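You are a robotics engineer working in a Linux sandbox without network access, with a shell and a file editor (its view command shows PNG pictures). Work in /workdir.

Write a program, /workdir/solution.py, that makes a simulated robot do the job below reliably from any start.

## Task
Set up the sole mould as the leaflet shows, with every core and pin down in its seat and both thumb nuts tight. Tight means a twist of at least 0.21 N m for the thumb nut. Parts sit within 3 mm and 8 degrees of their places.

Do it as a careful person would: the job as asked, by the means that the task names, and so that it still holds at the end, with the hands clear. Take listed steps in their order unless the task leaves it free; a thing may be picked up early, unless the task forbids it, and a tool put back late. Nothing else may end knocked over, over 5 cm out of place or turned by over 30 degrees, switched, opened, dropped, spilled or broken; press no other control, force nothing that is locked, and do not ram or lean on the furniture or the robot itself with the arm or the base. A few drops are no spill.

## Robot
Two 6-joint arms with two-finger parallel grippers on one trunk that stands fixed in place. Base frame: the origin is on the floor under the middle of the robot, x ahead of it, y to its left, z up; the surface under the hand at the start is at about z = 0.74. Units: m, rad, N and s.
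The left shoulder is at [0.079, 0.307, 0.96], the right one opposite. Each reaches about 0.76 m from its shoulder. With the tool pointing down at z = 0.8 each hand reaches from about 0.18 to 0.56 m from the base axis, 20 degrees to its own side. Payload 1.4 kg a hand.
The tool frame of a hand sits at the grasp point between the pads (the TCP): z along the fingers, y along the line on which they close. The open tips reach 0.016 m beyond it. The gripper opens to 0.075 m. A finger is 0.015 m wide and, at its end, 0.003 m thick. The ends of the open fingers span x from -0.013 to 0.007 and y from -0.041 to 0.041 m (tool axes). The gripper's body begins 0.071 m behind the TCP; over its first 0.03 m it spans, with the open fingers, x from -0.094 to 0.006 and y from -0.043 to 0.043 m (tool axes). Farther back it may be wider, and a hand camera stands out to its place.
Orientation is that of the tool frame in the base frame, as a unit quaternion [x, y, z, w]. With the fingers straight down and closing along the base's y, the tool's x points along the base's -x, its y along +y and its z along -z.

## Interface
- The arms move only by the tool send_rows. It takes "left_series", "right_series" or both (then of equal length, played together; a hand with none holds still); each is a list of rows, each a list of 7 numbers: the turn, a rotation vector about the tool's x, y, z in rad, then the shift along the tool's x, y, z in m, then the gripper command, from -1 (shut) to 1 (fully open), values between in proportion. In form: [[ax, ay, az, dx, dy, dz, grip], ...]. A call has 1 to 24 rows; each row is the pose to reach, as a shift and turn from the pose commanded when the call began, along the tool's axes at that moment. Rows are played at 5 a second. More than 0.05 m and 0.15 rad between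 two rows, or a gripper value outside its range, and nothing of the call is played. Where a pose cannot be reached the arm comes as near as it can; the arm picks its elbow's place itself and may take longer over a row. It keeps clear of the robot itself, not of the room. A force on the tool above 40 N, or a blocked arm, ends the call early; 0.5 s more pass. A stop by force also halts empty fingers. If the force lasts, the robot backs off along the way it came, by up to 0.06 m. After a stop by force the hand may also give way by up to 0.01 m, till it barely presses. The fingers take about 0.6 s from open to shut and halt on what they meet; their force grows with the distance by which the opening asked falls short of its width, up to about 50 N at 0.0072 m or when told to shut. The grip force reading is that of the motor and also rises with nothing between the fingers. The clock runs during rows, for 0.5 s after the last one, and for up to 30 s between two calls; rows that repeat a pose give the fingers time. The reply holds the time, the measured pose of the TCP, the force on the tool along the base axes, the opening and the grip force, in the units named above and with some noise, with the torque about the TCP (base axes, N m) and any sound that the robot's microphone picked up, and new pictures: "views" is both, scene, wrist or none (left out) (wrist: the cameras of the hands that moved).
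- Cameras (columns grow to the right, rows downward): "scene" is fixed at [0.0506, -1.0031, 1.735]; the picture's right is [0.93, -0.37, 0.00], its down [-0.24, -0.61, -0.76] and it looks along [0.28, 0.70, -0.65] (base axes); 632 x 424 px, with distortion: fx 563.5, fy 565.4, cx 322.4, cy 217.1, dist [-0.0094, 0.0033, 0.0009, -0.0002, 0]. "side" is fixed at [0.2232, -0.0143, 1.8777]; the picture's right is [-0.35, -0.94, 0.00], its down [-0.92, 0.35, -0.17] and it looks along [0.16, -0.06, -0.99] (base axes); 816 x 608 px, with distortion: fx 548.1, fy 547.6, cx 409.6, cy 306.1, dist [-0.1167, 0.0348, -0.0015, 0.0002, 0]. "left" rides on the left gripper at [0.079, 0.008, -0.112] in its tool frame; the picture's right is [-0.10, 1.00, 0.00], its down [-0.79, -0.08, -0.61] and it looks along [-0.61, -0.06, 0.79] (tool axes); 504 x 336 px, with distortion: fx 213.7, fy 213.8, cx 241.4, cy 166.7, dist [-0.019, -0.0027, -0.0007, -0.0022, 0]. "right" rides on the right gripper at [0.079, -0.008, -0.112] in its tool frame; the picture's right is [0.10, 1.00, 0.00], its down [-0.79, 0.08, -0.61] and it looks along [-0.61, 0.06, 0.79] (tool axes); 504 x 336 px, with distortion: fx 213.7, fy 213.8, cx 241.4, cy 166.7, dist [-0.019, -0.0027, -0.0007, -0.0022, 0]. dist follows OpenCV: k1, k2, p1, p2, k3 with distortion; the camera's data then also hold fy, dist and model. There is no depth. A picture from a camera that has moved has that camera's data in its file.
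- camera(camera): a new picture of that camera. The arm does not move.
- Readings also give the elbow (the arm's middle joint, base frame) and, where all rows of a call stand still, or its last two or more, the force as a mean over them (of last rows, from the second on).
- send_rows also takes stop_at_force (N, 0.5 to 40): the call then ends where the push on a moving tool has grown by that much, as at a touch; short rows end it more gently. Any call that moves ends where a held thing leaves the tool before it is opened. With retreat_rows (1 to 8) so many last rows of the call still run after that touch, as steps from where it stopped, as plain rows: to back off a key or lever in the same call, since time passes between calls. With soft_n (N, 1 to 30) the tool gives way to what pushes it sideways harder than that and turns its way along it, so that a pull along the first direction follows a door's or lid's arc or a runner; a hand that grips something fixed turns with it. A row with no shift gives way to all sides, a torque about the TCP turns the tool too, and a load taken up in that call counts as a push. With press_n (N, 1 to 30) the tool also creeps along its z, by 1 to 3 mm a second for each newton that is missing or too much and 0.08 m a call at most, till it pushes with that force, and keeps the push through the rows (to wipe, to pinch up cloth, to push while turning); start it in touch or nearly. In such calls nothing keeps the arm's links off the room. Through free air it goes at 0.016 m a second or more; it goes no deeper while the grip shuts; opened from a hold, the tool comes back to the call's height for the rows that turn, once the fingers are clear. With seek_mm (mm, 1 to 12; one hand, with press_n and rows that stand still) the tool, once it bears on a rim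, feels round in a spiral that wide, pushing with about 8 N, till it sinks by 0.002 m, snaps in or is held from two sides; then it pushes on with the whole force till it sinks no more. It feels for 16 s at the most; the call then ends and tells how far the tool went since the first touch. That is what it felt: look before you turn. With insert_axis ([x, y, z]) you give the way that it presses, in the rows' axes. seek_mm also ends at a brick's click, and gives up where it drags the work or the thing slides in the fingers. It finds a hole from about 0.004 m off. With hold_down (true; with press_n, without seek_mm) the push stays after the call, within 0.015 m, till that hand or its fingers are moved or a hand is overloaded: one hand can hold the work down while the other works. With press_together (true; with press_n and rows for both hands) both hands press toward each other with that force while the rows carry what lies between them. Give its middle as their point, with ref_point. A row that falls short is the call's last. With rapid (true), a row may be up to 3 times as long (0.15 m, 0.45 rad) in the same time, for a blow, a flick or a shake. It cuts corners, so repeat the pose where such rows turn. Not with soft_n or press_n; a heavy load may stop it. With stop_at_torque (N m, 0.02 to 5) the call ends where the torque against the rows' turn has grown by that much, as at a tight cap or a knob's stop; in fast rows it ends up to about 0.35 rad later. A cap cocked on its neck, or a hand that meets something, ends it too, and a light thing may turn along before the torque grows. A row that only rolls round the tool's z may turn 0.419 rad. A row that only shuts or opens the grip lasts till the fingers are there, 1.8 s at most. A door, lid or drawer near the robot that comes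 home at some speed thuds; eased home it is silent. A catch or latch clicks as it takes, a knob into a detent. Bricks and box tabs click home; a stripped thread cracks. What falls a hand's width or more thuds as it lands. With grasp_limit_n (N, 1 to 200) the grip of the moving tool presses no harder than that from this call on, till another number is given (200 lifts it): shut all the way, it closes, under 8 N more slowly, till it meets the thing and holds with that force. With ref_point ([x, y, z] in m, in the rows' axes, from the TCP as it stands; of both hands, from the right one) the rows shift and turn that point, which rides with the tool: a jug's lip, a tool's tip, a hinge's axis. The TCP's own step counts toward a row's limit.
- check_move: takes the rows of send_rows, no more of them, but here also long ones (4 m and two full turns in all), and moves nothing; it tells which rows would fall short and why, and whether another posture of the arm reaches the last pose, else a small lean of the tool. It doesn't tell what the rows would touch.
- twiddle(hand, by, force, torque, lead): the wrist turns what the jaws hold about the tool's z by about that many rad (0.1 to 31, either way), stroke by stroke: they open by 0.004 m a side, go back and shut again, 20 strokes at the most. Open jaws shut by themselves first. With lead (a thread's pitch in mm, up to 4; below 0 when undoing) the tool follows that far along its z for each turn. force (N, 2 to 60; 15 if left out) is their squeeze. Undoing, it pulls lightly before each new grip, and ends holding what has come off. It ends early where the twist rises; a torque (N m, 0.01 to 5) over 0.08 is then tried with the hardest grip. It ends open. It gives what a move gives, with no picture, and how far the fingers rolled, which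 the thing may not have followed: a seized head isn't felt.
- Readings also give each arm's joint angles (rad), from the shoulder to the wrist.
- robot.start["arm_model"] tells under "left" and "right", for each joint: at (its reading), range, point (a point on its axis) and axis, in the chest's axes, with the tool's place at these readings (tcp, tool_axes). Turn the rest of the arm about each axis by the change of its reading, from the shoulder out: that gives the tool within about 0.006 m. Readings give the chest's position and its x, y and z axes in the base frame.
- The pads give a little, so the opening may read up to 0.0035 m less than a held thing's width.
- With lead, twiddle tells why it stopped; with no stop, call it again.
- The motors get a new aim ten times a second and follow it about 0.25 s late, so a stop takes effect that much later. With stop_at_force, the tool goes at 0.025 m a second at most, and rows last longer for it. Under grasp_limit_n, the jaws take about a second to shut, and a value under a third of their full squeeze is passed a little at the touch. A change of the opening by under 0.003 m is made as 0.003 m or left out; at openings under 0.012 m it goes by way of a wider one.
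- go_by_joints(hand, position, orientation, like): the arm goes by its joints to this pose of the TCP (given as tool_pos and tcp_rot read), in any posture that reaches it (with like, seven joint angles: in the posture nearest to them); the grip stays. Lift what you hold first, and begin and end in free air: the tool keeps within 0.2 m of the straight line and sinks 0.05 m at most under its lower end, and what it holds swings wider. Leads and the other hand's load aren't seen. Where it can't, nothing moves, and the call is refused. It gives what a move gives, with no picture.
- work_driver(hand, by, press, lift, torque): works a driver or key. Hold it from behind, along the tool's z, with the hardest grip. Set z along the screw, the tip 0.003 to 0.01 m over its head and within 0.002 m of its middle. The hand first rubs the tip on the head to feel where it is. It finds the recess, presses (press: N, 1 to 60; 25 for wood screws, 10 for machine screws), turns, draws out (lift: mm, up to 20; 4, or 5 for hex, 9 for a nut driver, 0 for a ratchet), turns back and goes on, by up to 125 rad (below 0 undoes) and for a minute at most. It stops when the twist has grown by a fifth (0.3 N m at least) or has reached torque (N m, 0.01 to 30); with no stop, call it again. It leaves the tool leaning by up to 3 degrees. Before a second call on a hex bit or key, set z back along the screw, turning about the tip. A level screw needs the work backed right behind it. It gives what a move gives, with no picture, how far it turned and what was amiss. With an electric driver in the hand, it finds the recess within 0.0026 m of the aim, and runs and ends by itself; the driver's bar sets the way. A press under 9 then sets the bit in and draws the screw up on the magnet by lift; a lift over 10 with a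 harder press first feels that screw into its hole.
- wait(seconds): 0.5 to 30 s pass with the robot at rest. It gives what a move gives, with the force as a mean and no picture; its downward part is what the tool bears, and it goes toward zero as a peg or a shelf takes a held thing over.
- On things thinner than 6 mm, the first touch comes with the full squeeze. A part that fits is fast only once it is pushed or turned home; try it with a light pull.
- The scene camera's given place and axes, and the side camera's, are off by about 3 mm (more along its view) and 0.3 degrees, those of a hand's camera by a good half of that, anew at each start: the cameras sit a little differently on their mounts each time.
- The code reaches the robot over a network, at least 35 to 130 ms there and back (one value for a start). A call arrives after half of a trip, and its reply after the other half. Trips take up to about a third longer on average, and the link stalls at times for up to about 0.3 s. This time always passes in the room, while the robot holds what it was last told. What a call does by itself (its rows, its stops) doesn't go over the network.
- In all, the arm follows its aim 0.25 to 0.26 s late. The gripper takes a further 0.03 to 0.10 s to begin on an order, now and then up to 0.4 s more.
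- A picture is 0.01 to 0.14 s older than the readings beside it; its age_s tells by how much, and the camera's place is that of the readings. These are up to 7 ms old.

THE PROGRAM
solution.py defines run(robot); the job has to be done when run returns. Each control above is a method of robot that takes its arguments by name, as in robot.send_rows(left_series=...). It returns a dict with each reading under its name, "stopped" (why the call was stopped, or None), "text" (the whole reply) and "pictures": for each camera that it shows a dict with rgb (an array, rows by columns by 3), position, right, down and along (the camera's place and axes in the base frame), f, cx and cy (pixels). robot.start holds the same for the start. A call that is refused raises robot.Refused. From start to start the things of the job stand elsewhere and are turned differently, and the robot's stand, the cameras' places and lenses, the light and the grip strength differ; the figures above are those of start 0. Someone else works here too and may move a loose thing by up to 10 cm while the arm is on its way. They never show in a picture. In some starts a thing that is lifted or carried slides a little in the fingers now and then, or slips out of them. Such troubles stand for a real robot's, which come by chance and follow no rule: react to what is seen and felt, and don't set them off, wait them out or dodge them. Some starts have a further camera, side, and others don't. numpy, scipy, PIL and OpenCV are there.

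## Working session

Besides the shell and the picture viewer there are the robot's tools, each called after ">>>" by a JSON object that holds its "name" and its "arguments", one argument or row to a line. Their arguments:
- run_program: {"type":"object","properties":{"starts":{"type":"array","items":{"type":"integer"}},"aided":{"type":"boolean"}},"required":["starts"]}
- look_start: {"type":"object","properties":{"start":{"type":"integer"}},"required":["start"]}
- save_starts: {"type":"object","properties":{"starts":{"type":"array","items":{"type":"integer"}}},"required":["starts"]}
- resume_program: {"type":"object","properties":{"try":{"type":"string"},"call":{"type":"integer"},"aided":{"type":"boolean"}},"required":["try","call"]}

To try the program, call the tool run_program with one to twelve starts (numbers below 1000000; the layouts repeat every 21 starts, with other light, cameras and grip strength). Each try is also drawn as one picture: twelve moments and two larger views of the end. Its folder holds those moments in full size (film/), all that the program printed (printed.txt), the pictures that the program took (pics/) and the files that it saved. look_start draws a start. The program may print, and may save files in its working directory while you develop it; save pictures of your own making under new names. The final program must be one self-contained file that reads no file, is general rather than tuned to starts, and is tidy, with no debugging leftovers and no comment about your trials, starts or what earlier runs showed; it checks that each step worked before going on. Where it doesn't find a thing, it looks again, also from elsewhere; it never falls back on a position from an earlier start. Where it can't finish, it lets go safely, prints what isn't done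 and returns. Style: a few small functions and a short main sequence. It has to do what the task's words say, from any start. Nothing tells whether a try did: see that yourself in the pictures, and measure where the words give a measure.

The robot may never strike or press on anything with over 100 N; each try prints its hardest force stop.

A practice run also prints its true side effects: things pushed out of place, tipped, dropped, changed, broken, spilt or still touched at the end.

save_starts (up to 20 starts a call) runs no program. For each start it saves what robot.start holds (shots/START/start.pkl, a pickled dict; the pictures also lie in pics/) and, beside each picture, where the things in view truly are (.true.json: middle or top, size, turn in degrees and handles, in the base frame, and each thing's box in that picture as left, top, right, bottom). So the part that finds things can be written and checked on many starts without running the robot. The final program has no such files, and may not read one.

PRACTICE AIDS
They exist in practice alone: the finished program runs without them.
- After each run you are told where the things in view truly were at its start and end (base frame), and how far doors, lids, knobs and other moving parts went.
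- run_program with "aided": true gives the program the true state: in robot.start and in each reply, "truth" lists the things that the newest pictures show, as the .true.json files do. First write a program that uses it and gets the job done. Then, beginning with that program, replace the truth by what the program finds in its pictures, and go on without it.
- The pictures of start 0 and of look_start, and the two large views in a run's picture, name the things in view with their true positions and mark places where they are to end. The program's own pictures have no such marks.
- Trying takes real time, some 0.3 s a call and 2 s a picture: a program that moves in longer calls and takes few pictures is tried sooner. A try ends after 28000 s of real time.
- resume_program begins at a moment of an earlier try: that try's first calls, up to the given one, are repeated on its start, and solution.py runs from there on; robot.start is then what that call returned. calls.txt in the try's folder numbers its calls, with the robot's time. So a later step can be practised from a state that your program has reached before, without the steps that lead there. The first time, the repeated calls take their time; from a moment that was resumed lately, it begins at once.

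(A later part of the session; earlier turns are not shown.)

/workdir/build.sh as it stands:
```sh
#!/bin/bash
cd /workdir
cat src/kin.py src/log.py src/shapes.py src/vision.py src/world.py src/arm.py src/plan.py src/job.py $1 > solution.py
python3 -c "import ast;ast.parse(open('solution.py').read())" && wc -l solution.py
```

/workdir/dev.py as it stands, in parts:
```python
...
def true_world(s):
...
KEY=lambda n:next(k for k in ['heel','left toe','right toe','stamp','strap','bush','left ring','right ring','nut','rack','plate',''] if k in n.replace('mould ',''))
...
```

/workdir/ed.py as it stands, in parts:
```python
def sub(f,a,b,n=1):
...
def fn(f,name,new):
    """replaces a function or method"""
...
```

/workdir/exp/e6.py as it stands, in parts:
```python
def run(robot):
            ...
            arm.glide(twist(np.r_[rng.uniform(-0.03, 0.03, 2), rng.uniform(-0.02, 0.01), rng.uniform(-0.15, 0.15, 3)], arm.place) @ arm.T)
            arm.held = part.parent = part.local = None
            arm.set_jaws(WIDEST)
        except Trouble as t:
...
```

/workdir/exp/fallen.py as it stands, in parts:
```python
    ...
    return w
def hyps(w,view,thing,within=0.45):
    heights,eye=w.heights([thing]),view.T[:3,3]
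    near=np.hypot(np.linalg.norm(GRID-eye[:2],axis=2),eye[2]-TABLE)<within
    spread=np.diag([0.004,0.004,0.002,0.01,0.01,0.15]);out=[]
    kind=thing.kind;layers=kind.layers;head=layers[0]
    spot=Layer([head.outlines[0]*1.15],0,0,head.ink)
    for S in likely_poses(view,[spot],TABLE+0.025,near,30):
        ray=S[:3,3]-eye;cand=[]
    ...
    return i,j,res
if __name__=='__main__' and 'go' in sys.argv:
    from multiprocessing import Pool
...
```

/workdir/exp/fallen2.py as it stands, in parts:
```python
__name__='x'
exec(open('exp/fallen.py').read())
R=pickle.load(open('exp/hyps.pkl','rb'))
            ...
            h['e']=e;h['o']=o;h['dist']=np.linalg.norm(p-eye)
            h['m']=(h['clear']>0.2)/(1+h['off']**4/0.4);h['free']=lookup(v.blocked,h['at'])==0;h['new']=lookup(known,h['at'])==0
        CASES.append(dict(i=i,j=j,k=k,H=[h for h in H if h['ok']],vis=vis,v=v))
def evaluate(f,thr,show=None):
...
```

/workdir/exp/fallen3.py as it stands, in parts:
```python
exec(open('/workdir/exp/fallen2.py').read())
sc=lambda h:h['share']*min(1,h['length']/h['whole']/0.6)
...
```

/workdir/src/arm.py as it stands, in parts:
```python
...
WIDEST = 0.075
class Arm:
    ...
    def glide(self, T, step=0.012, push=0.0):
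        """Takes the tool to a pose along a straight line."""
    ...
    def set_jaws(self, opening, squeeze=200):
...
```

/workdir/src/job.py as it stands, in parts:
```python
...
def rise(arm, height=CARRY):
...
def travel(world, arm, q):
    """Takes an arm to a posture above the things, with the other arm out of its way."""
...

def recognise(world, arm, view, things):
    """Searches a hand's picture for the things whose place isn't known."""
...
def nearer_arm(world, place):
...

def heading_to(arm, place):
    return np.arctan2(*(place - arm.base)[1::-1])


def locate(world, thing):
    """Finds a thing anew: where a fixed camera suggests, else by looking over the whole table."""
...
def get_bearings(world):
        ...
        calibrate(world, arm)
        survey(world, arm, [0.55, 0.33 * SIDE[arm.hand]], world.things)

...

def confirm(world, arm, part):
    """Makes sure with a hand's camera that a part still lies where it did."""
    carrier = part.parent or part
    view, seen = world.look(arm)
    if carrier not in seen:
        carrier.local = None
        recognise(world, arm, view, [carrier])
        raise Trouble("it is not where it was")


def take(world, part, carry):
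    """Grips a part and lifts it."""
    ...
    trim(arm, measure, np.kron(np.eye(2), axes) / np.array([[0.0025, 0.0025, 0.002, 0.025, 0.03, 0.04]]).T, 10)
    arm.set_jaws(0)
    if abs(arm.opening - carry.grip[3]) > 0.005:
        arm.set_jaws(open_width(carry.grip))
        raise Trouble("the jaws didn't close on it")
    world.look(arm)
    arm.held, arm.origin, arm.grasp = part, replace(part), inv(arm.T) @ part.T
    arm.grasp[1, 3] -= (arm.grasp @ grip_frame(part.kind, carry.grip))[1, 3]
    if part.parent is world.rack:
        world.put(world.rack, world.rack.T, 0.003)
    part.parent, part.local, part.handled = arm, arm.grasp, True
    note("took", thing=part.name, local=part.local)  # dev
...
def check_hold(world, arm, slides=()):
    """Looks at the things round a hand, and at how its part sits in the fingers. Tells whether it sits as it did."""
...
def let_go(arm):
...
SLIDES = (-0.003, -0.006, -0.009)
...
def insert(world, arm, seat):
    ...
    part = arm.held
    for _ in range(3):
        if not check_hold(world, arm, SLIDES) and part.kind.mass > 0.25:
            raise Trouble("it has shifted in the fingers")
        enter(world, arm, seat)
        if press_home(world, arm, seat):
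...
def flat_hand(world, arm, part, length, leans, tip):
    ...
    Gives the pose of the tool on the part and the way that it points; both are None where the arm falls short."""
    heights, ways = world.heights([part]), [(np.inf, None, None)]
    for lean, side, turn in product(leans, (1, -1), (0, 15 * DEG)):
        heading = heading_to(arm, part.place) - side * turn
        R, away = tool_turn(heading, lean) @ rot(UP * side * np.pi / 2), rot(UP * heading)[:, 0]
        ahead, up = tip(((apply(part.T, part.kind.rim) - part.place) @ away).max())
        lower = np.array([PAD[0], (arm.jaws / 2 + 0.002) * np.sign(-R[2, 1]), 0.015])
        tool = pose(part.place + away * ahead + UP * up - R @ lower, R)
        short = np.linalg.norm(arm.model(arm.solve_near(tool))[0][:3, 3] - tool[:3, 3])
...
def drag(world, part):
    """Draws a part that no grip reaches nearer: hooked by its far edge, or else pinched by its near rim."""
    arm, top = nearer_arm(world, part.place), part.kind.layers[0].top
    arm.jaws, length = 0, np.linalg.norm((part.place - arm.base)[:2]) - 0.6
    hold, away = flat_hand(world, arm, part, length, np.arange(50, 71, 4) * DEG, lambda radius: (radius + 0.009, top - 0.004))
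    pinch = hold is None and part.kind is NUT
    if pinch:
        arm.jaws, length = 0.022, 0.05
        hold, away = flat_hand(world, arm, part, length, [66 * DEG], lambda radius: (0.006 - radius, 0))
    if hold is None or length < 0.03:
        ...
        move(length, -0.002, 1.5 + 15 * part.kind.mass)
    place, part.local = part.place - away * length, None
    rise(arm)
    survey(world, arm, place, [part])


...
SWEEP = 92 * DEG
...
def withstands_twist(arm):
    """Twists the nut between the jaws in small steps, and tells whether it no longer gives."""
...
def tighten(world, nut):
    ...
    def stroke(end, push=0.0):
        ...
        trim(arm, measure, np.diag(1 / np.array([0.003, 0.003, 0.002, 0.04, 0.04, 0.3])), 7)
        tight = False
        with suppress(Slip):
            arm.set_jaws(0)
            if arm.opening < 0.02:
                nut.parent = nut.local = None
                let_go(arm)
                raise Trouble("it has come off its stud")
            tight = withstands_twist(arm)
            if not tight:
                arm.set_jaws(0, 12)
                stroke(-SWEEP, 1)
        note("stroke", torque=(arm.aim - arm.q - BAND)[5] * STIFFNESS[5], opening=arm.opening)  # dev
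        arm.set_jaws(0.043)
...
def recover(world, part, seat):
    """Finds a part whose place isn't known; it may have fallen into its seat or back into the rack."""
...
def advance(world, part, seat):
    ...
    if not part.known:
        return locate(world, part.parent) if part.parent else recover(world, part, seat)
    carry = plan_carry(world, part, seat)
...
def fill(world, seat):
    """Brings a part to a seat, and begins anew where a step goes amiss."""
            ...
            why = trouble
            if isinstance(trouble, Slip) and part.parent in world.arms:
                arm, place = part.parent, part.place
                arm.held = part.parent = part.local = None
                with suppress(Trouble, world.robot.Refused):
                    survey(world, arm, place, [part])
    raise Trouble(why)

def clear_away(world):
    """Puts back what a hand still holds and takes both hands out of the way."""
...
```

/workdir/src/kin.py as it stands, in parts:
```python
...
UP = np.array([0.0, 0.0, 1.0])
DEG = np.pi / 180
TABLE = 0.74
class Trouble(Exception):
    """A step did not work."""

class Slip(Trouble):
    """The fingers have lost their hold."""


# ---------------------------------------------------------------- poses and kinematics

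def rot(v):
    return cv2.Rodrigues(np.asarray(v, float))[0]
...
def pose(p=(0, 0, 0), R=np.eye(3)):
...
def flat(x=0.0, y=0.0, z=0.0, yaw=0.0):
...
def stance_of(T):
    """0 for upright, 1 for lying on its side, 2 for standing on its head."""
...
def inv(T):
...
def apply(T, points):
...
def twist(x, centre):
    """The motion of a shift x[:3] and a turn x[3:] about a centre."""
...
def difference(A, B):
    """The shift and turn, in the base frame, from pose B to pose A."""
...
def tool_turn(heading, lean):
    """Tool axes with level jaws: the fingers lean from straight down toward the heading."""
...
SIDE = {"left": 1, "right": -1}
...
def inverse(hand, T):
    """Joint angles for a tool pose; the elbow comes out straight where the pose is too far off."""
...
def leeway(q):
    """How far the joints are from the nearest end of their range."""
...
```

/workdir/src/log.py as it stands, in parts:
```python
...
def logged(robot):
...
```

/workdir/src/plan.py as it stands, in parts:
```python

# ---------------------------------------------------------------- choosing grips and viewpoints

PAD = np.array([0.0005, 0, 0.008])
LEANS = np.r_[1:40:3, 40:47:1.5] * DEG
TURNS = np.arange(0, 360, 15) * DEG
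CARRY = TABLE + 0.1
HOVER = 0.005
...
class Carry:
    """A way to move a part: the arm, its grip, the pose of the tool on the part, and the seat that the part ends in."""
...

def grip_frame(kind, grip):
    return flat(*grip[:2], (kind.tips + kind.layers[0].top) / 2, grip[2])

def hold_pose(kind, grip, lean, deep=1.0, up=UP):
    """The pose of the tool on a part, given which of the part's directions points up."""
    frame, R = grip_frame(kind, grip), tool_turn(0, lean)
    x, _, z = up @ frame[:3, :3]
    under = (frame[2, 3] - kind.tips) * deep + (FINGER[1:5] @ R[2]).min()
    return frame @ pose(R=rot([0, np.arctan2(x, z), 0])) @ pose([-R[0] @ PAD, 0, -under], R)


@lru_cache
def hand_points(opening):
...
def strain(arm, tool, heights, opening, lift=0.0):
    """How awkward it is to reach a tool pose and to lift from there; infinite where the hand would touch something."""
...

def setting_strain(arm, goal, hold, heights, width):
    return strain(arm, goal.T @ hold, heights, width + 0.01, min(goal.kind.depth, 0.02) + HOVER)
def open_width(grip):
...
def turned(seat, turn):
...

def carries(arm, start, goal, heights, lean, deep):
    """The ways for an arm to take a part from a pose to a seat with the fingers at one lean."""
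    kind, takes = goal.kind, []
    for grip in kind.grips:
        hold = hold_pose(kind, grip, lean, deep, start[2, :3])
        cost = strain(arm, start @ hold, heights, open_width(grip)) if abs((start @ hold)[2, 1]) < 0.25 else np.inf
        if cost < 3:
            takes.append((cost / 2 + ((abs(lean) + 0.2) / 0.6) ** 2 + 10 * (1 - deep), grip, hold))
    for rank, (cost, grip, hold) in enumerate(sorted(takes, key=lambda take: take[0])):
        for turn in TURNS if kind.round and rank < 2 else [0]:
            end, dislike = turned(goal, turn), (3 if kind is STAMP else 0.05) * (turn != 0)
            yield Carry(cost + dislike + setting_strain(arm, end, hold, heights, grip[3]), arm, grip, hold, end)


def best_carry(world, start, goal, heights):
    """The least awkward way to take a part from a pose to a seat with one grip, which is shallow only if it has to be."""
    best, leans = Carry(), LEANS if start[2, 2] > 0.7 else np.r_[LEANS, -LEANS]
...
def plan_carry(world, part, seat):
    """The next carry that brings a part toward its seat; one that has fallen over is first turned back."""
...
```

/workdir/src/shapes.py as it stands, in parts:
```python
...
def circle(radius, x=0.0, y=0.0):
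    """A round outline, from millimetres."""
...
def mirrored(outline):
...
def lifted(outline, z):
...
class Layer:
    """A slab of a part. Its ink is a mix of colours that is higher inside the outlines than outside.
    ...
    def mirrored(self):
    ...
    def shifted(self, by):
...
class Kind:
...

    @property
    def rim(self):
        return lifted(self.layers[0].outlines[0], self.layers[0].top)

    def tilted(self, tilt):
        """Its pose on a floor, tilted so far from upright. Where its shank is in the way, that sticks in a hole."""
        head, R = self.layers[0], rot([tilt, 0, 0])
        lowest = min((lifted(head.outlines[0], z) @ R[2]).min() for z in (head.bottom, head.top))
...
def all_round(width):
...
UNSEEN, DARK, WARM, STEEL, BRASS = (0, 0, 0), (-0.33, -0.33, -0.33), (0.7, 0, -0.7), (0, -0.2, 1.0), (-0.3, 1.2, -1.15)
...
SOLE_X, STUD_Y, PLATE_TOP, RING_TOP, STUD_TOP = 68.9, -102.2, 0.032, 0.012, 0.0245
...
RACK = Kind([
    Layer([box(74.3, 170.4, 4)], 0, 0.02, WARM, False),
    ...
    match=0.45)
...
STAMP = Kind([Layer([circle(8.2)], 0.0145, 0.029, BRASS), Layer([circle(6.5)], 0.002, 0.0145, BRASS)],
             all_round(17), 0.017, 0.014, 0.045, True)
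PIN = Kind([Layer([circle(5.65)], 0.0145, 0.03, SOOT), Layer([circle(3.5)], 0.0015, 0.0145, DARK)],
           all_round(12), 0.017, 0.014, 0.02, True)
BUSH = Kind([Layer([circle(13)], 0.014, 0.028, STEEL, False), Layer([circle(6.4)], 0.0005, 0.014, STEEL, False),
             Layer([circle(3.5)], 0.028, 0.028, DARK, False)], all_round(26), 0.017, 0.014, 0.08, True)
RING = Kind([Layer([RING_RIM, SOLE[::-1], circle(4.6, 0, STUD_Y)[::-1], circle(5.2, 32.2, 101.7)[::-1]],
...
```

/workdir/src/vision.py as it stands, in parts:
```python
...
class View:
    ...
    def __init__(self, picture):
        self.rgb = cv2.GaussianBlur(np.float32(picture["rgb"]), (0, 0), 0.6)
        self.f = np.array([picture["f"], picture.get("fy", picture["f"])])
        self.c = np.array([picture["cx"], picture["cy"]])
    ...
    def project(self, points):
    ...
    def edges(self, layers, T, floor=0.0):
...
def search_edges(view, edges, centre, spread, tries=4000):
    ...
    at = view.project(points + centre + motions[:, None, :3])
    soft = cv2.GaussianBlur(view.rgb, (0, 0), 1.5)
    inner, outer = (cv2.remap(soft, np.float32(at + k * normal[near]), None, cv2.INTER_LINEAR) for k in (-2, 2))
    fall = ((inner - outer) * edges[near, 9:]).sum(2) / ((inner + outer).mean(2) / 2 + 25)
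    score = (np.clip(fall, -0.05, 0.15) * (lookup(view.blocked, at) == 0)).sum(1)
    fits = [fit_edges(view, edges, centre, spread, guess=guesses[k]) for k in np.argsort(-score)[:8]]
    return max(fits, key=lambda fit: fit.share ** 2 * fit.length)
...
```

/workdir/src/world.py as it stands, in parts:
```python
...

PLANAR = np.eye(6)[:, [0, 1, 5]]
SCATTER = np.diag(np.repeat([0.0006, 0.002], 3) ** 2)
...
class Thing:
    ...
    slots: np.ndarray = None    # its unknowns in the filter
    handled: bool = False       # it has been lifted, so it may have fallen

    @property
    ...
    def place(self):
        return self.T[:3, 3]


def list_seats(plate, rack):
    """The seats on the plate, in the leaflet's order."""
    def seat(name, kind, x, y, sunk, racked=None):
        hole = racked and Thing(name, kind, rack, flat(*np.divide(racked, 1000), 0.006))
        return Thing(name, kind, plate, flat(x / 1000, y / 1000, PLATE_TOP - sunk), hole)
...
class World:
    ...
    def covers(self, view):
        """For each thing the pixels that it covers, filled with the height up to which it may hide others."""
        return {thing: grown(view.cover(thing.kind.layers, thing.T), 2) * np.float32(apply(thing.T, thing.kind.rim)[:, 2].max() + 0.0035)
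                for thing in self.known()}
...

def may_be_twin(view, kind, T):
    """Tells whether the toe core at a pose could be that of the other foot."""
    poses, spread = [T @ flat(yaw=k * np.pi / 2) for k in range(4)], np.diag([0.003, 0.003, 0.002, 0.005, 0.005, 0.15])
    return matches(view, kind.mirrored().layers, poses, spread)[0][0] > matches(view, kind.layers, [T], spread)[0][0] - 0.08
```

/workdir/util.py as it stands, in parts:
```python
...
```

View /workdir/v/b.png

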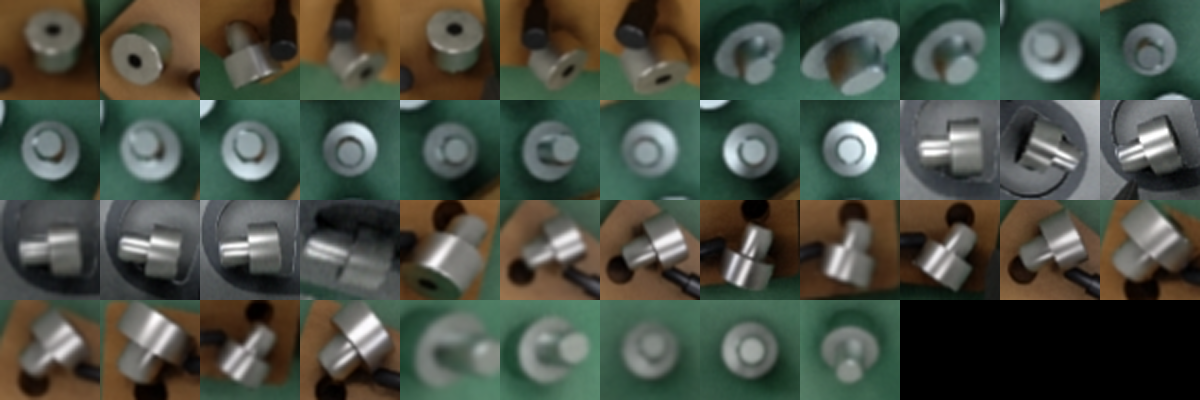

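```bash
cd /workdir; python3 - <<'E'
from ed import *
sub('shapes','''Layer([circle(6.4)], 0.0005, 0.014, STEEL, False),
             Layer([circle(3.5)], 0.028, 0.028, DARK, False)], all_round(26), 0.017, 0.014, 0.08, True)''','''Layer([circle(5.6)], 0, 0.014, STEEL, False),
             Layer([circle(3.5)] * 2, 0.028, 0.028, DARK, False)], all_round(26), 0.017, 0.014, 0.08, True, match=0.45)''')
sub('shapes',"all_round(17), 0.017, 0.014, 0.045, True)","all_round(17), 0.017, 0.014, 0.045, True, match=0.5)")
sub('vision','''        self.f = np''','''        self.soft = cv2.GaussianBlur(self.rgb, (0, 0), 1.5)
        self.f = np''')
sub('vision','''    soft = cv2.GaussianBlur(view.rgb, (0, 0), 1.5)
    inner, outer = (cv2.remap(soft,''','''    inner, outer = (cv2.remap(view.soft,''')
sub('vision',"np.argsort(-score)[:8]]","np.argsort(-score)[:max(tries // 500, 1)]]")
fn('world','detect','''
    def outlines(self, view):
        """The pixels on the outlines of the known things."""
        lines = [np.int32(view.project(apply(thing.T, lifted(line, layer.top))) * 8)
                 for thing in self.known() for layer in thing.kind.layers for line in layer.outlines]
        return cv2.polylines(0 * view.blocked, lines, True, 1, 3, shift=3)

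    def detect(self, view, thing, tilt, within):
        """Searches a whole picture for a thing. Gives the poses that match it, the best first."""
        members = [part for part in self.parts if part.parent is thing]
        heights, eye, kind = self.heights([thing, *members]), view.T[:3, 3], thing.kind
        layers = kind.layers + [layer.shifted(part.local[:3, 3]) for part in members for layer in part.kind.layers]
        near = np.hypot(np.linalg.norm(GRID - eye[:2], axis=2), eye[2] - TABLE) < within
        if thing.handled and kind.round:
            guesses = fallen_poses(view, kind, heights, near)
        else:
            guesses = [(z, T) for z in FLOORS[:3 if thing.handled else 1]
                       for T in likely_poses(view, layers, z, near & (np.abs(heights - z) < 0.001))]
        found, taken = [], self.outlines(view)
        for z, guess in guesses:
            score, length, T = match(view, layers, guess, np.diag([0.005, 0.005, 0.002 + tilt / 5, tilt, tilt, 0.15]), taken)
            mid = apply(T, UP * layers[0].top / 2)
            T = pose(on_level(eye, mid, mid[2] + guess[2, 3] - T[2, 3]) - mid) @ twist(difference(T, guess) * [1, 1, 1, 0, 0, 1], guess[:3, 3]) @ guess
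            if score > kind.match + 0.16 and abs(height_at(heights, mid) - z) < 0.001:
                found.append(((score - kind.match) * length, T))
                note("detect", thing=thing.name, T=T, score=score)  # dev
        return [T for _, T in sorted(found, key=lambda find: -find[0])]
''')
fn('world','matches','''
def on_level(eye, point, z):
    """Where the line of sight to a point meets a height."""
    return eye + (point - eye) * (z - eye[2]) / (point[2] - eye[2])


def fallen_poses(view, kind, heights, near):
    """The floors and poses at which a round part that has fallen, and may lie any way up, shows best."""
    head, eye, found = kind.layers[0], view.T[:3, 3], []
    rests = [kind.tilted(0), kind.tilted(np.pi)]
    rests += [flat(yaw=yaw) @ kind.tilted(tilt * DEG) for yaw in TURNS[::2] for tilt in ((40, 90) if kind is BUSH else (90,))]
    spots = likely_poses(view, [Layer([head.outlines[0] * 1.15], 0, 0, head.ink)], TABLE + 0.025, near, 25)
    for spot, z, rest in product(spots, FLOORS, rests):
        offset = apply(rest, UP * head.top * 0.65)
        centre = on_level(eye, spot[:3, 3], z + offset[2])
        if abs(height_at(heights, centre) - z) < 0.001:
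            T = pose(centre - offset) @ rest
            fit = search_edges(view, view.edges(kind.layers, T, z), centre, PLANAR * [0.004, 0.004, 0.12], 300)
            found.append(((fit.share - 0.4) * fit.length, z, twist(fit.motion, centre) @ T))
    return [find[1:] for find in sorted(found, key=lambda find: -find[0])[:30]]


def match(view, layers, T, spread, taken=0):
    """Fits a part to a picture near a pose. Gives a score, the pixels of outline in view and the pose.
    A part scores less where much of it is out of sight or lies on outlines that are taken."""
    for reaches in ((6, 4, 3), (3, 2, 2)):
        fit = fit_edges(view, view.edges(layers, T), T[:3, 3], spread, reaches)
        T = twist(fit.motion, T[:3, 3]) @ T
    at, _, size = edge_pixels(view, view.edges(layers, T))
    own = size @ (lookup(view.blocked | taken, at) == 0)
    return fit.share * min(1.0, own / (0.6 * size.sum() + 1e-9)), fit.length, T
''')
fn('vision','refine','')
fn('world','may_be_twin','''
def may_be_twin(view, kind, T):
    """Tells whether the toe core at a pose could be that of the other foot."""
    spread = np.diag([0.003, 0.003, 0.002, 0.005, 0.005, 0.15])
    other = max(match(view, kind.mirrored().layers, T @ flat(yaw=yaw), spread)[0] for yaw in TURNS[::6])
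    return other > match(view, kind.layers, T, spread)[0] - 0.08
''')
sub('plan','TURNS = np.arange(0, 360, 15) * DEG\n','')
sub('world','PLANAR = np','FLOORS = TABLE + np.array([0, RACK.layers[0].top, PLATE_TOP])\nTURNS = np.arange(0, 360, 15) * DEG\nPLANAR = np')
s=open('exp/fallen.py').read()
a=s.index('def hyps');b=s.index('def job')
s=s[:a]+'''def hyps(w,view,thing,within=0.45):
    global note
    out=[];thing.handled=True
    def note(name,**k): out.append(k)
    Ts=w.detect(view,thing,0.004,within)
    return [dict(T=T,share=next(k['score'] for k in out if k['T'] is T),tilt=round(np.arccos(np.clip(T[2,2],-1,1))/DEG),z=T[2,3],ok=True,rank=-r) for r,T in enumerate(Ts)]
'''+s[b:]
open('exp/fallen.py','w').write(s)
s=open('exp/fallen2.py').read()
s=s.replace("            h['m']=(h['clear']>0.2)/(1+h['off']**4/0.4);h['free']=lookup(v.blocked,h['at'])==0;h['new']=lookup(known,h['at'])==0\n","")
s+="print({k:list(v.values()) for k,v in evaluate(lambda h:h['rank'],lambda h,k:True,'near false miss').items()})\n"
open('exp/fallen2.py','w').write(s)
E
OMP_NUM_THREADS=1 timeout 570 python3 exp/fallen.py go; python3 exp/fallen2.py
```

```text
346.58816719055176
{'stamp': [30, 1, 4, 0, 0], 'strap': [33, 2, 1, 3, 2], 'bush': [10, 1, 3, 5, 6], 'nut': [3, 1, 0, 0, 8]}
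```

View /workdir/v/fal.png

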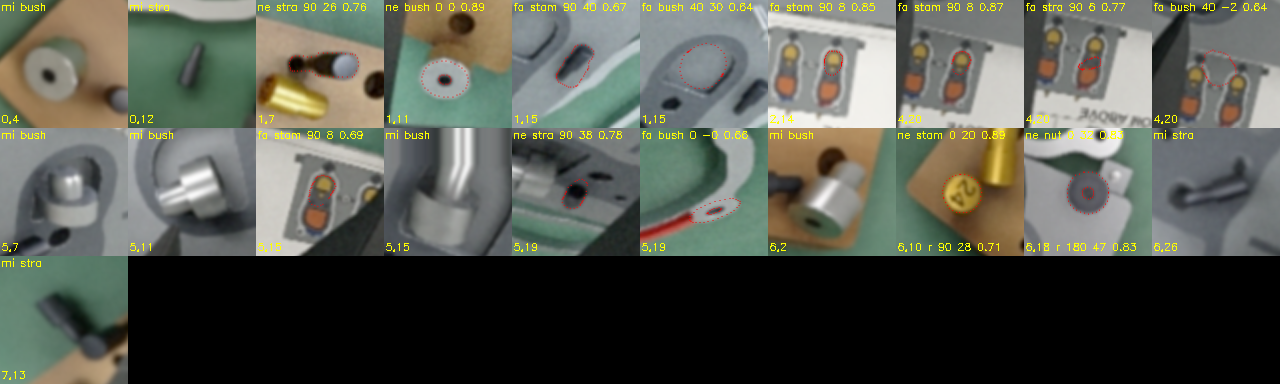

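```bash
cd /workdir; python3 - <<'E'
from ed import *
sub('kin','''class Slip(Trouble):
    """The fingers have lost their hold."""
''','''class Slip(Trouble):
    """The fingers have lost their hold."""


class Missing(Trouble):
    """A thing can't be found anywhere."""
''')
sub('world','''    handled: bool = False       # it has been lifted, so it may have fallen
''','''    handled: bool = False       # it has been touched, so it may have fallen
    last: np.ndarray = None     # where it was lost
''')
sub('world','''        return self.T[:3, 3]


def list_seats''','''        return self.T[:3, 3]

    def lose(self):
        self.last, self.parent, self.local = self.place, None, None


def list_seats''')
sub('world','''            score, length, T = match(view, layers, guess, np.diag([0.005, 0.005, 0.002 + tilt / 5, tilt, tilt, 0.15]), taken)
            mid = apply(T, UP * layers[0].top / 2)
            T = pose(on_level(eye, mid, mid[2] + guess[2, 3] - T[2, 3]) - mid) @ twist(difference(T, guess) * [1, 1, 1, 0, 0, 1], guess[:3, 3]) @ guess
            if score > kind.match + 0.16 and abs(height_at(heights, mid) - z) < 0.001:
''','''            score, length, T = match(view, layers, guess, spread, z - 0.004, taken)
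            T = pose(on_level(eye, T[:3, 3], guess[2, 3]), rot(UP * difference(T, guess)[5]) @ guess[:3, :3])
            if score > kind.match + 0.16 and abs(height_at(heights, apply(T, UP * layers[0].top * 0.65)) - z) < 0.001:
''')
sub('world',"found, taken = [], self.outlines(view)","found, taken, spread = [], self.outlines(view), np.diag([0.005, 0.005, 0.002 + tilt / 5, tilt, tilt, 0.15])")
fn('world','match','''
def match(view, layers, T, spread, floor=0.0, taken=0):
    """Fits a part to a picture near a pose. Gives a score, the pixels of outline in view and the pose.
    A part scores less where much of it is out of sight or lies on outlines that are taken."""
    depth = T[2, 3] - floor
    for reaches in ((6, 4, 3), (3, 2, 2)):
        edges = view.edges(layers, T, T[2, 3] - depth)
        fit = fit_edges(view, edges, T[:3, 3], spread, reaches)
        T = twist(fit.motion, T[:3, 3]) @ T
    at, _, size = edge_pixels(view, edges)
    own = size @ (lookup(view.blocked | taken, at) == 0)
    return fit.share * min(1.0, own / (0.6 * size.sum() + 1e-9)), fit.length, T
''')
sub('world',"spread, z - 0.004, taken)","spread, (z - 0.001) * kind.round, taken)")
fn('plan','viewpoints','''
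def viewpoint(arm, point, distance, bearing):
    """Joint angles from which a hand's camera sees a point: from above, or else at a slant along a bearing."""
    found, aim = [(np.inf, None)], arm.mount[:3, :3] @ [0, -0.15, 1]
    wish = -UP if bearing is None else tool_turn(heading_to(arm, point) + bearing * DEG, 32 * DEG)[:, 2]
    for heading, lean in product(np.arange(-150, 151, 15) * DEG, np.arange(-35, 30, 7) * DEG):
        R = tool_turn(heading, lean)
        tool = pose(point - R @ (aim * distance + arm.mount[:3, 3]), R)
        tool[2, 3] = max(tool[2, 3], CARRY)
        q = inverse(arm.hand, tool)
        if leeway(q) > 0.12 and tool[0, 3] > 0.28 and tool[1, 3] * SIDE[arm.hand] > -0.15:
            found.append((0.05 * abs(q[5]) - wish @ R @ aim, q))
    return min(found, key=lambda view: view[0])[1]
''')
fn('job','heading_to','')
sub('plan','def grip_frame','''def heading_to(arm, place):
    return np.arctan2(*(place - arm.base)[1::-1])


def grip_frame''')
fn('job','recognise','''
def look_at(world, point, distance, bearing=None):
    """Takes the nearer hand's camera to a point and gives its view, or None where it doesn't get there."""
    arm = nearer_arm(world, point)
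    q = viewpoint(arm, np.r_[point[:2], TABLE + 0.02], distance, bearing)
    if q is None:
        return None
    arm.jaws = WIDEST
    travel(world, arm, q)
    return world.look(arm)[0]
''')
fn('job','survey','''
def survey(world, point, things, bearing=None):
    """Looks over the table round a point, and searches the picture for those things whose place isn't known."""
    arm, view = nearer_arm(world, point), look_at(world, point, 0.28, bearing)
    for thing in things:
        if view and thing.local is None:
            for T in world.detect(view, thing, arm.tilt_doubt(), 0.45)[:5]:
                world.put(thing, T, 0.01)
                if not (thing.kind.twin and may_be_twin(view, thing.kind, T)) and world.sight(arm, view, thing, world.covers(view)):
                    break
                thing.local = None


def examine(world, part, spots):
    """Looks from three sides at where a part was lost, to tell how it lies; it may have fallen into one of the spots."""
    views = [look_at(world, part.last, 0.17 + part.kind.rim[:, 1].max(), bearing) for bearing in (-95, 0, 95)]
    views, found = list(filter(None, views)), []
    loose = [replace(part, local=T) for view in views for T in world.detect(view, part, 0.003, 0.4)[:6]]
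    for spot in [*spots, *loose] if views else []:
        floor = (world.floor(spot.place) - 0.001) * part.kind.round
        fits = [match(view, part.kind.layers, spot.T, PLANAR * [0.003, 0.003, 0.05], floor) for view in views]
        scores = np.array([score - np.sum((T[:3, 3] - spot.place) ** 2) / 0.012 ** 2 - part.kind.match for score, _, T in fits])
        note("option", thing=part.name, T=spot.T, spot=spot.parent and spot.parent.name, scores=scores, lengths=np.array([f[1] for f in fits]) / 1000)  # dev
        if np.median(scores) > 0.05:
            found.append(((scores + 0.1) @ [length for _, length, _ in fits], spot))
    if found:
        spot = max(found, key=lambda find: find[0])[1]
        world.put(part, spot.T)
        part.parent, part.local = spot.parent, spot.local
        note("found", thing=part.name, T=spot.T, spot=spot.parent and spot.parent.name)  # dev


def hints(world, thing):
    """Places to look for a thing: where it was, where the fixed cameras suggest, and all over the table."""
    if thing.last is not None:
        yield thing.last
    for name in sorted(set(world.robot.start["pictures"]) - set(SIDE), reverse=True):
        view = View(world.robot.camera(camera=name)["pictures"][name])
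        yield from (T[:3, 3] for T in world.detect(view, thing, 0.005, np.inf)[:1])
    yield from np.array(list(product([0.62, 0.4], [0.28, 0, -0.36])))
''')
fn('job','locate','''
def locate(world, thing, spots=()):
    """Finds a thing whose place isn't known."""
    if thing.handled:
        examine(world, thing, spots)
    for bearing in (None, -60, 60):
        for point in () if thing.known else hints(world, thing):
            survey(world, point, [thing], bearing)
            if thing.known and thing.handled:
                thing.lose()
                examine(world, thing, spots)
            if thing.known:
                break
    if not thing.known:
        raise Missing("it is nowhere to be seen")
''')
sub('job',"survey(world, arm, [0.55, 0.33 * SIDE[arm.hand]], world.things)","survey(world, np.array([0.55, 0.33 * SIDE[arm.hand]]), world.things)")
fn('job','confirm','''
def confirm(world, arm, part):
    """Makes sure with a hand's camera that a part still lies where it did."""
    carrier = part.parent or part
    if carrier not in world.look(arm)[1]:
        carrier.lose()
        raise Trouble("it is not where it was")
''')
sub('job','''    arm.set_jaws(0)
    if abs(arm.opening - carry.grip[3]) > 0.005:
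        arm.set_jaws(open_width(carry.grip))
''','''    arm.set_jaws(0)
    part.handled = True
    if abs(arm.opening - carry.grip[3]) > 0.005:
        part.lose()
        arm.set_jaws(open_width(carry.grip))
''')
sub('job','''    arm.held, arm.origin, arm.grasp = part, replace(part), inv(arm.T) @ part.T
    arm.grasp[1, 3] -= (arm.grasp @ grip_frame(part.kind, carry.grip))[1, 3]
''','''    arm.held, arm.origin, arm.grasp = part, replace(part), squared(inv(arm.T) @ part.T, grip_frame(part.kind, carry.grip))
''')
sub('job',"part.parent, part.local, part.handled = arm, arm.grasp, True","part.parent, part.local = arm, arm.grasp")
sub('job','''def take(world, part, carry):''','''def squared(grasp, frame):
    """The pose of a part in the tool, once the jaws have centred the frame of its grip and set it square."""
    now = grasp @ frame
    return twist(np.r_[0, -now[1, 3], 0, np.cross(now[:3, 1], [0, 1, 0])], now[:3, 3]) @ grasp


def take(world, part, carry):''')
sub('job','''    for _ in range(3):
        if not check_hold(world, arm, SLIDES) and part.kind.mass > 0.25:
            raise Trouble("it has shifted in the fingers")
''','''    for farther in (0, 1, -1, 2, -2) if part.kind.round else (0, 0, 0):
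        if not check_hold(world, arm, SLIDES) and part.kind.mass > 0.25:
            raise Trouble("it has shifted in the fingers")
        if farther:  # the camera can hardly tell how far off a small part is
            part.local = pose((arm.grasp - arm.mount)[:3, 3] * farther / 100) @ arm.grasp
''')
sub('job','''                part.parent = part.local = None
                raise Trouble("it doesn't sit''','''                part.lose()
                raise Trouble("it doesn't sit''')
sub('job','''    place, part.local = part.place - away * length, None
    rise(arm)
    survey(world, arm, place, [part])
''','''    part.local = pose(-away * length) @ part.T
    part.lose()
''')
sub('job','''                nut.parent = nut.local = None
''','''                nut.lose()
''')
fn('job','recover','')
sub('job',"return locate(world, part.parent) if part.parent else recover(world, part, seat)","return locate(world, part.parent or part, [spot for spot in (part.hole, seat) if spot])")
sub('job','''            if isinstance(trouble, Slip) and part.parent in world.arms:
                arm, place = part.parent, part.place
                arm.held = part.parent = part.local = None
                with suppress(Trouble, world.robot.Refused):
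                    survey(world, arm, place, [part])
''','''            if isinstance(trouble, Missing):
                break
            if isinstance(trouble, Slip) and part.parent in world.arms:
                part.parent.held = None
                part.lose()
''')
sub('job','''        tight = False
        with suppress(Slip):
            arm.set_jaws(0)
            if arm.opening < 0.02:
                nut.lose()
                let_go(arm)
                raise Trouble("it has come off its stud")
            tight = withstands_twist(arm)
            if not tight:
                arm.set_jaws(0, 12)
                stroke(-SWEEP, 1)
''','''        arm.set_jaws(0)
        if arm.opening < 0.02:
            nut.lose()
            let_go(arm)
            raise Trouble("it has come off its stud")
        tight = withstands_twist(arm)
        if not tight:
            arm.set_jaws(0, 12)
            stroke(-SWEEP, 1)
''')
E
cat > exp/lyplans.py <<'E'
exec(open('dev.py').read())
def chain(a):
    s,k,where,tilt,yaw=a
    w=true_world(s);part=w.parts[k];seat=w.seats[k]
    for p,st in zip(w.parts[:k],w.seats): p.parent,p.local=st.parent,st.local
    P={'rack':np.r_[part.hole.place[:2] if part.hole else [0,0],0.76],'table':np.array([0.40,-0.30,TABLE]) if k<13 else np.array([0.6,0.3,TABLE]),'far':np.array([0.63,-0.36,TABLE]),'plate':np.array([0.6,-0.05,0.772])}[where]
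    w.put(part,flat(*P,yaw*DEG)@part.kind.tilted(tilt*DEG));out=f'{KEY(part.name)} {where} t{tilt} y{yaw}:';t=time.time()
    for _ in range(6):
        c=plan_carry(w,part,seat)
        if not c.arm: out+=' NONE';break
        ln=lambda T:np.arctan2(-T[2,0],-T[2,2])/DEG
        out+=f" {c.arm.hand[0]}({ln(part.T@c.hold):.0f}>{ln(c.goal.T@c.hold):.0f} c{c.cost:.1f}) {c.goal.parent.name if c.goal.parent else 'table'+str(stance_of(c.goal.T))}"
        part.parent,part.local=c.goal.parent,c.goal.local
        if part.parent is w.plate: break
    return out+f' {time.time()-t:.0f}s'
if __name__=='__main__':
    from multiprocessing import Pool
    A=[(2,k,wh,90,y) for k in (4,8,10) for wh,ys in (('rack',(0,90,180,270)),('table',(45,)),('far',(0,90,270)),('plate',(30,))) for y in ys]+[(2,10,'table',180,0),(2,10,'rack',180,0),(2,4,'table',180,0),(2,8,'table',180,0),(2,13,'table',180,0),(2,13,'table',90,0),(2,13,'table',90,90),(2,13,'table',90,270)]+[(2,10,'rack',40,y) for y in (0,90,180,270)]
    for r in Pool(2).imap(chain,A): print(r,flush=True)
E
OMP_NUM_THREADS=1 timeout 570 python3 exp/lyplans.py
```

```text
stamp rack t90 y0: NONE 14s
stamp rack t90 y90: NONE 9s
stamp rack t90 y180: NONE 18s
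stamp rack t90 y270: NONE 12s
stamp table t90 y45: NONE 3s
stamp far t90 y0: NONE 4s
stamp far t90 y90: NONE 9s
stamp far t90 y270: NONE 10s
stamp plate t90 y30: NONE 9s
strap rack t90 y0: r(-1>-1 c8.4) table1 r(43>-47 c6.2) pin rack r(28>28 c1.6) plate 14s
strap rack t90 y90: r(1>1 c9.0) table1 r(43>-47 c6.8) pin rack r(28>28 c1.6) plate 10s
strap rack t90 y180: r(43>-47 c6.3) pin rack r(28>28 c1.6) plate 2s
strap rack t90 y270: r(43>-47 c6.2) pin rack r(28>28 c1.6) plate 1s
strap table t90 y45: NONE 3s
strap far t90 y0: NONE 2s
strap far t90 y90: r(28>28 c9.4) table1 r(43>-47 c6.8) pin rack r(28>28 c1.6) plate 9s
strap far t90 y270: r(25>25 c8.7) table1 r(43>-47 c6.2) pin rack r(28>28 c1.6) plate 8s
strap plate t90 y30: NONE 4s
bush rack t90 y0: NONE 17s
bush rack t90 y90: NONE 11s
bush rack t90 y180: NONE 16s
bush rack t90 y270: NONE 10s
bush table t90 y45: NONE 4s
bush far t90 y0: NONE 5s
bush far t90 y90: NONE 9s
bush far t90 y270: NONE 11s
bush plate t90 y30: NONE 7s
bush table t180 y0: r(10>10 c12.0) table2 l(-44>45 c9.8) table1 NONE 107s
bush rack t180 y0: r(-44>46 c6.3) table1 NONE 33s
stamp table t180 y0: NONE 54s
strap table t180 y0: NONE 53s
nut table t180 y0: l(45>-45 c6.5) table1 NONE 32s
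nut table t90 y0: NONE 5s
nut table t90 y90: NONE 8s
nut table t90 y270: NONE 8s
bush rack t40 y0: r(7>46 c0.4) plate 0s
bush rack t40 y90: r(7>46 c0.5) plate 0s
bush rack t40 y180: r(4>-35 c1.2) plate 0s
bush rack t40 y270: r(4>-35 c1.2) plate 0s
```

```bash
cd /workdir; python3 - <<'E'
from ed import *
sub('plan',"return frame @ pose(R=rot([0, np.arctan2(x, z), 0]))","return frame @ pose(UP * 0.0025 * x * x, rot([0, np.arctan2(x, z), 0]))")
fn('plan','carries','''
def carries(arm, start, goal, heights, lean, deep):
    """The ways for an arm to take a part from a pose to a seat with the fingers at one lean."""
    kind, up, takes = goal.kind, start[2, :3], []
    for grip in kind.grips:
        if abs(up[1] * np.cos(grip[2]) - up[0] * np.sin(grip[2])) < 0.1:
            hold = hold_pose(kind, grip, lean, deep, up)
            cost = strain(arm, start @ hold, heights, open_width(grip))
            if cost < 3:
                takes.append((cost / 2 + slant(start @ hold) + 10 * (1 - deep), grip, hold))
    for rank, (cost, grip, hold) in enumerate(sorted(takes, key=lambda take: take[0])):
        for turn in TURNS if kind.round and rank < 2 else [0]:
            end, dislike = turned(goal, turn), (3 if kind is STAMP and up[2] > 0.99 else 0.05) * (turn != 0)
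            if abs((end.T @ hold)[2, 1]) < 0.1:
                yield Carry(cost + dislike + setting_strain(arm, end, hold, heights, grip[3]), arm, grip, hold, end)
''')
fn('plan','setting_strain','''
def slant(tool):
    return ((np.arccos(-tool[2, 2]) + 0.2) / 0.6) ** 2 / 2


def setting_strain(arm, goal, hold, heights, width):
    return slant(goal.T @ hold) + strain(arm, goal.T @ hold, heights, width + 0.01, min(goal.kind.depth, 0.02) + HOVER)
''')
s=open('exp/lyplans.py').read().replace("np.array([0.40,-0.30,TABLE])","np.array([0.40,-0.52,TABLE])").replace("[0.6,-0.05,0.772]","[0.5,-0.05,0.772]").replace("[0.6,0.3,TABLE]","[0.62,0.3,TABLE]")
open('exp/lyplans.py','w').write(s)
E
OMP_NUM_THREADS=1 timeout 570 python3 exp/lyplans.py
```

```text
stamp rack t90 y0: r(-1>-1 c4.0) table1 r(43>-47 c2.9) pin rack r(1>1 c3.4) pin rack r(31>31 c2.4) plate 12s
stamp rack t90 y90: r(-1>-1 c4.0) table1 r(-42>48 c2.9) pin rack r(1>1 c3.4) pin rack r(31>31 c2.4) plate 10s
stamp rack t90 y180: r(-44>46 c2.9) pin rack r(1>1 c3.4) pin rack r(31>31 c2.4) plate 5s
stamp rack t90 y270: r(43>-47 c3.0) pin rack r(1>1 c3.4) pin rack r(31>31 c2.4) plate 4s
stamp table t90 y45: r(1>1 c4.0) table1 r(-42>48 c2.9) pin rack r(1>1 c3.4) pin rack r(31>31 c2.4) plate 10s
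stamp far t90 y0: NONE 1s
stamp far t90 y90: r(28>28 c4.5) table1 r(-42>48 c2.9) pin rack r(1>1 c3.4) pin rack r(31>31 c2.4) plate 9s
stamp far t90 y270: r(37>-53 c3.2) pin rack r(31>31 c2.4) plate 1s
stamp plate t90 y30: r(1>1 c4.0) table1 r(43>-47 c2.9) pin rack r(1>1 c3.4) pin rack r(31>31 c2.4) plate 12s
strap rack t90 y0: r(-37>53 c7.4) pin rack r(28>28 c1.6) plate 1s
strap rack t90 y90: r(4>4 c8.6) table1 r(-43>47 c6.4) pin rack r(28>28 c1.6) plate 5s
strap rack t90 y180: r(-46>44 c6.3) pin rack r(28>28 c1.6) plate 2s
strap rack t90 y270: r(42>-48 c6.4) pin rack r(28>28 c1.6) plate 1s
strap table t90 y45: r(1>1 c8.6) table1 r(-43>47 c6.4) pin rack r(28>28 c1.6) plate 6s
strap far t90 y0: NONE 1s
strap far t90 y90: r(28>28 c9.0) table1 r(-43>47 c6.4) pin rack r(28>28 c1.6) plate 5s
strap far t90 y270: r(25>25 c8.9) table1 r(43>-47 c6.4) pin rack r(28>28 c1.6) plate 6s
strap plate t90 y30: r(1>1 c8.6) table1 r(43>-47 c6.4) pin rack r(28>28 c1.6) plate 8s
bush rack t90 y0: r(1>1 c4.0) table1 r(-42>48 c2.9) pin rack r(25>25 c1.4) plate 9s
bush rack t90 y90: r(7>7 c4.1) table1 r(-42>48 c2.9) pin rack r(25>25 c1.4) plate 8s
bush rack t90 y180: r(-46>44 c2.9) pin rack r(25>25 c1.4) plate 1s
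bush rack t90 y270: r(46>-44 c3.0) pin rack r(25>25 c1.4) plate 1s
bush table t90 y45: r(1>1 c4.0) table1 r(-42>48 c2.9) pin rack r(25>25 c1.4) plate 9s
bush far t90 y0: NONE 1s
bush far t90 y90: r(28>28 c4.5) table1 r(-42>48 c2.9) pin rack r(25>25 c1.4) plate 7s
bush far t90 y270: r(37>-53 c3.1) pin rack r(25>25 c1.4) plate 1s
bush plate t90 y30: r(1>1 c4.1) table1 r(-42>48 c2.9) pin rack r(25>25 c1.4) plate 10s
bush table t180 y0: r(-44>45 c9.8) table1 r(1>1 c4.0) table1 r(-42>48 c2.9) pin rack r(25>25 c1.4) plate 31s
bush rack t180 y0: r(-46>44 c6.4) table1 r(1>1 c4.0) table1 r(-46>44 c2.9) pin rack r(25>25 c1.4) plate 27s
stamp table t180 y0: NONE 53s
strap table t180 y0: NONE 53s
nut table t180 y0: l(45>-45 c6.5) table1 r(1>1 c4.0) table1 l(46>-44 c2.9) table0 l(1>1 c0.6) plate 21s
nut table t90 y0: NONE 1s
nut table t90 y90: l(25>25 c4.3) table1 r(46>-44 c2.9) table0 l(1>1 c0.6) plate 7s
nut table t90 y270: l(46>-44 c2.9) table0 l(1>1 c0.7) plate 3s
bush rack t40 y0: r(1>41 c1.5) plate 0s
bush rack t40 y90: r(7>47 c1.8) plate 0s
bush rack t40 y180: r(1>41 c1.5) plate 0s
bush rack t40 y270: r(13>-27 c2.0) plate 0s
```

```bash
cd /workdir; python3 - <<'E'
from ed import *
fn('plan','hold_pose','''
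def hold_pose(kind, grip, lean, deep=1.0, up=UP):
    """The pose of the tool on a part, given which of the part's directions points up.
    On a part that has to be turned back the fingertips stay a little short."""
    frame, R = grip_frame(kind, grip), tool_turn(0, lean)
    x, _, z = up @ frame[:3, :3]
    under = (frame[2, 3] - kind.tips) * deep + (FINGER[1:5] @ R[2]).min()
    return frame @ pose(R=rot([0, np.arctan2(x, z), 0])) @ pose([-R[0] @ (PAD + UP * 0.0035 * (z < 0.5)), 0, -under], R)
''')
sub('plan',"up[0] * np.sin(grip[2])) < 0.1:","up[0] * np.sin(grip[2])) < 0.55:")
sub('job','''    heights, ways = world.heights([part]), [(np.inf, None, None)]
''','''    heights, body, ways = world.heights([part]), part.body, [(np.inf, None, None)]
''')
sub('job','''        ahead, up = tip(((apply(part.T, part.kind.rim) - part.place) @ away).max())
''','''        ahead, height = tip(((body - body.mean(0)) @ away).max())
''')
sub('job',"tool = pose(part.place + away * ahead + UP * up - R @ lower, R)","tool = pose(np.r_[body.mean(0)[:2], height] + away * ahead - R @ lower, R)")
sub('job',"arm, top = nearer_arm(world, part.place), part.kind.layers[0].top","arm, top = nearer_arm(world, part.place), part.body[:, 2].max()")
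sub('job',"[:2]) - 0.6\n","[:2]) - (0.48 if stance_of(part.T) else 0.6)\n")
sub('job',"pinch = hold is None and part.kind is NUT","pinch = hold is None and part.kind is NUT and stance_of(part.T) != 1")
sub('job',"(0.006 - radius, 0))","(0.006 - radius, TABLE))")
sub('world','''    def lose(self):''','''    @property
    def body(self):
        """Points on both rims of its main layer."""
        layer = self.kind.layers[0]
        return apply(self.T, np.vstack([lifted(layer.outlines[0], z) for z in (layer.bottom, layer.top)]))

    def lose(self):''')
sub('world',"np.float32(apply(thing.T, thing.kind.rim)[:, 2].max() + 0.0035)","np.float32(thing.body[:, 2].max() + 0.0035)")
E
cat > exp/e7.py <<'E'


def run(robot):
    global take, tighten
    robot = logged(robot)
    world = World(robot)
    get_bearings(world)
    rng = np.random.default_rng(int(abs(world.plate.place[0]) * 1e9) % 100000)
    real_take, drops = take, [0]
    tighten = lambda world, part: None

    def take(world, part, carry):
        real_take(world, part, carry)
        arm = carry.arm
        if drops[0] and carry.goal.parent is world.plate:
            drops[0] -= 1
            arm.glide(twist(np.r_[rng.uniform(-0.006, 0.006, 2), rng.uniform(-0.02, 0.01), rng.uniform(-0.15, 0.15, 3)], arm.place) @ arm.T)
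            arm.held = None
            arm.set_jaws(WIDEST)
            raise Slip("dropped")

    for k, count in ((4, 1), (6, 1), (10, 2), (13, 1)):
        drops[0] = count
        try:
            fill(world, world.seats[k])
            print(world.seats[k].name, "done")
        except Trouble as t:
            print(world.seats[k].name, "FAILED", t)
            clear_away(world)
E
./build.sh exp/e7.py; sed -i 's/^    for r in Pool/    A=[a for a in A if a[2] in("far",) or a[3]==180 and a[1]<10 or a[1]==13 and a[4]==0 and a[3]==90]\n    for r in Pool/' exp/lyplans.py; OMP_NUM_THREADS=1 timeout 570 python3 exp/lyplans.py
```

```text
1712 solution.py
stamp far t90 y0: r(1>1 c6.2) table1 r(43>-47 c2.9) pin rack r(34>34 c3.1) plate 12s
stamp far t90 y90: r(28>28 c4.5) table1 r(-42>48 c2.9) pin rack r(1>1 c3.4) pin rack r(31>31 c2.4) plate 12s
stamp far t90 y270: r(37>-53 c3.2) pin rack r(31>31 c2.4) plate 1s
strap far t90 y0: NONE 3s
strap far t90 y90: r(28>28 c9.0) table1 r(-43>47 c6.4) pin rack r(28>28 c1.6) plate 8s
strap far t90 y270: r(25>25 c8.9) table1 r(43>-47 c6.4) pin rack r(28>28 c1.6) plate 7s
bush far t90 y0: r(-1>-1 c4.1) table1 r(-42>48 c2.9) pin rack r(25>25 c1.4) plate 19s
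bush far t90 y90: r(28>28 c4.4) table1 r(-42>48 c2.9) pin rack r(25>25 c1.4) plate 16s
bush far t90 y270: r(40>-50 c3.1) pin rack r(25>25 c1.4) plate 2s
stamp table t180 y0: NONE 55s
strap table t180 y0: NONE 56s
nut table t90 y0: l(1>1 c4.1) table1 r(46>-44 c2.9) table0 l(1>1 c0.6) plate 16s
```

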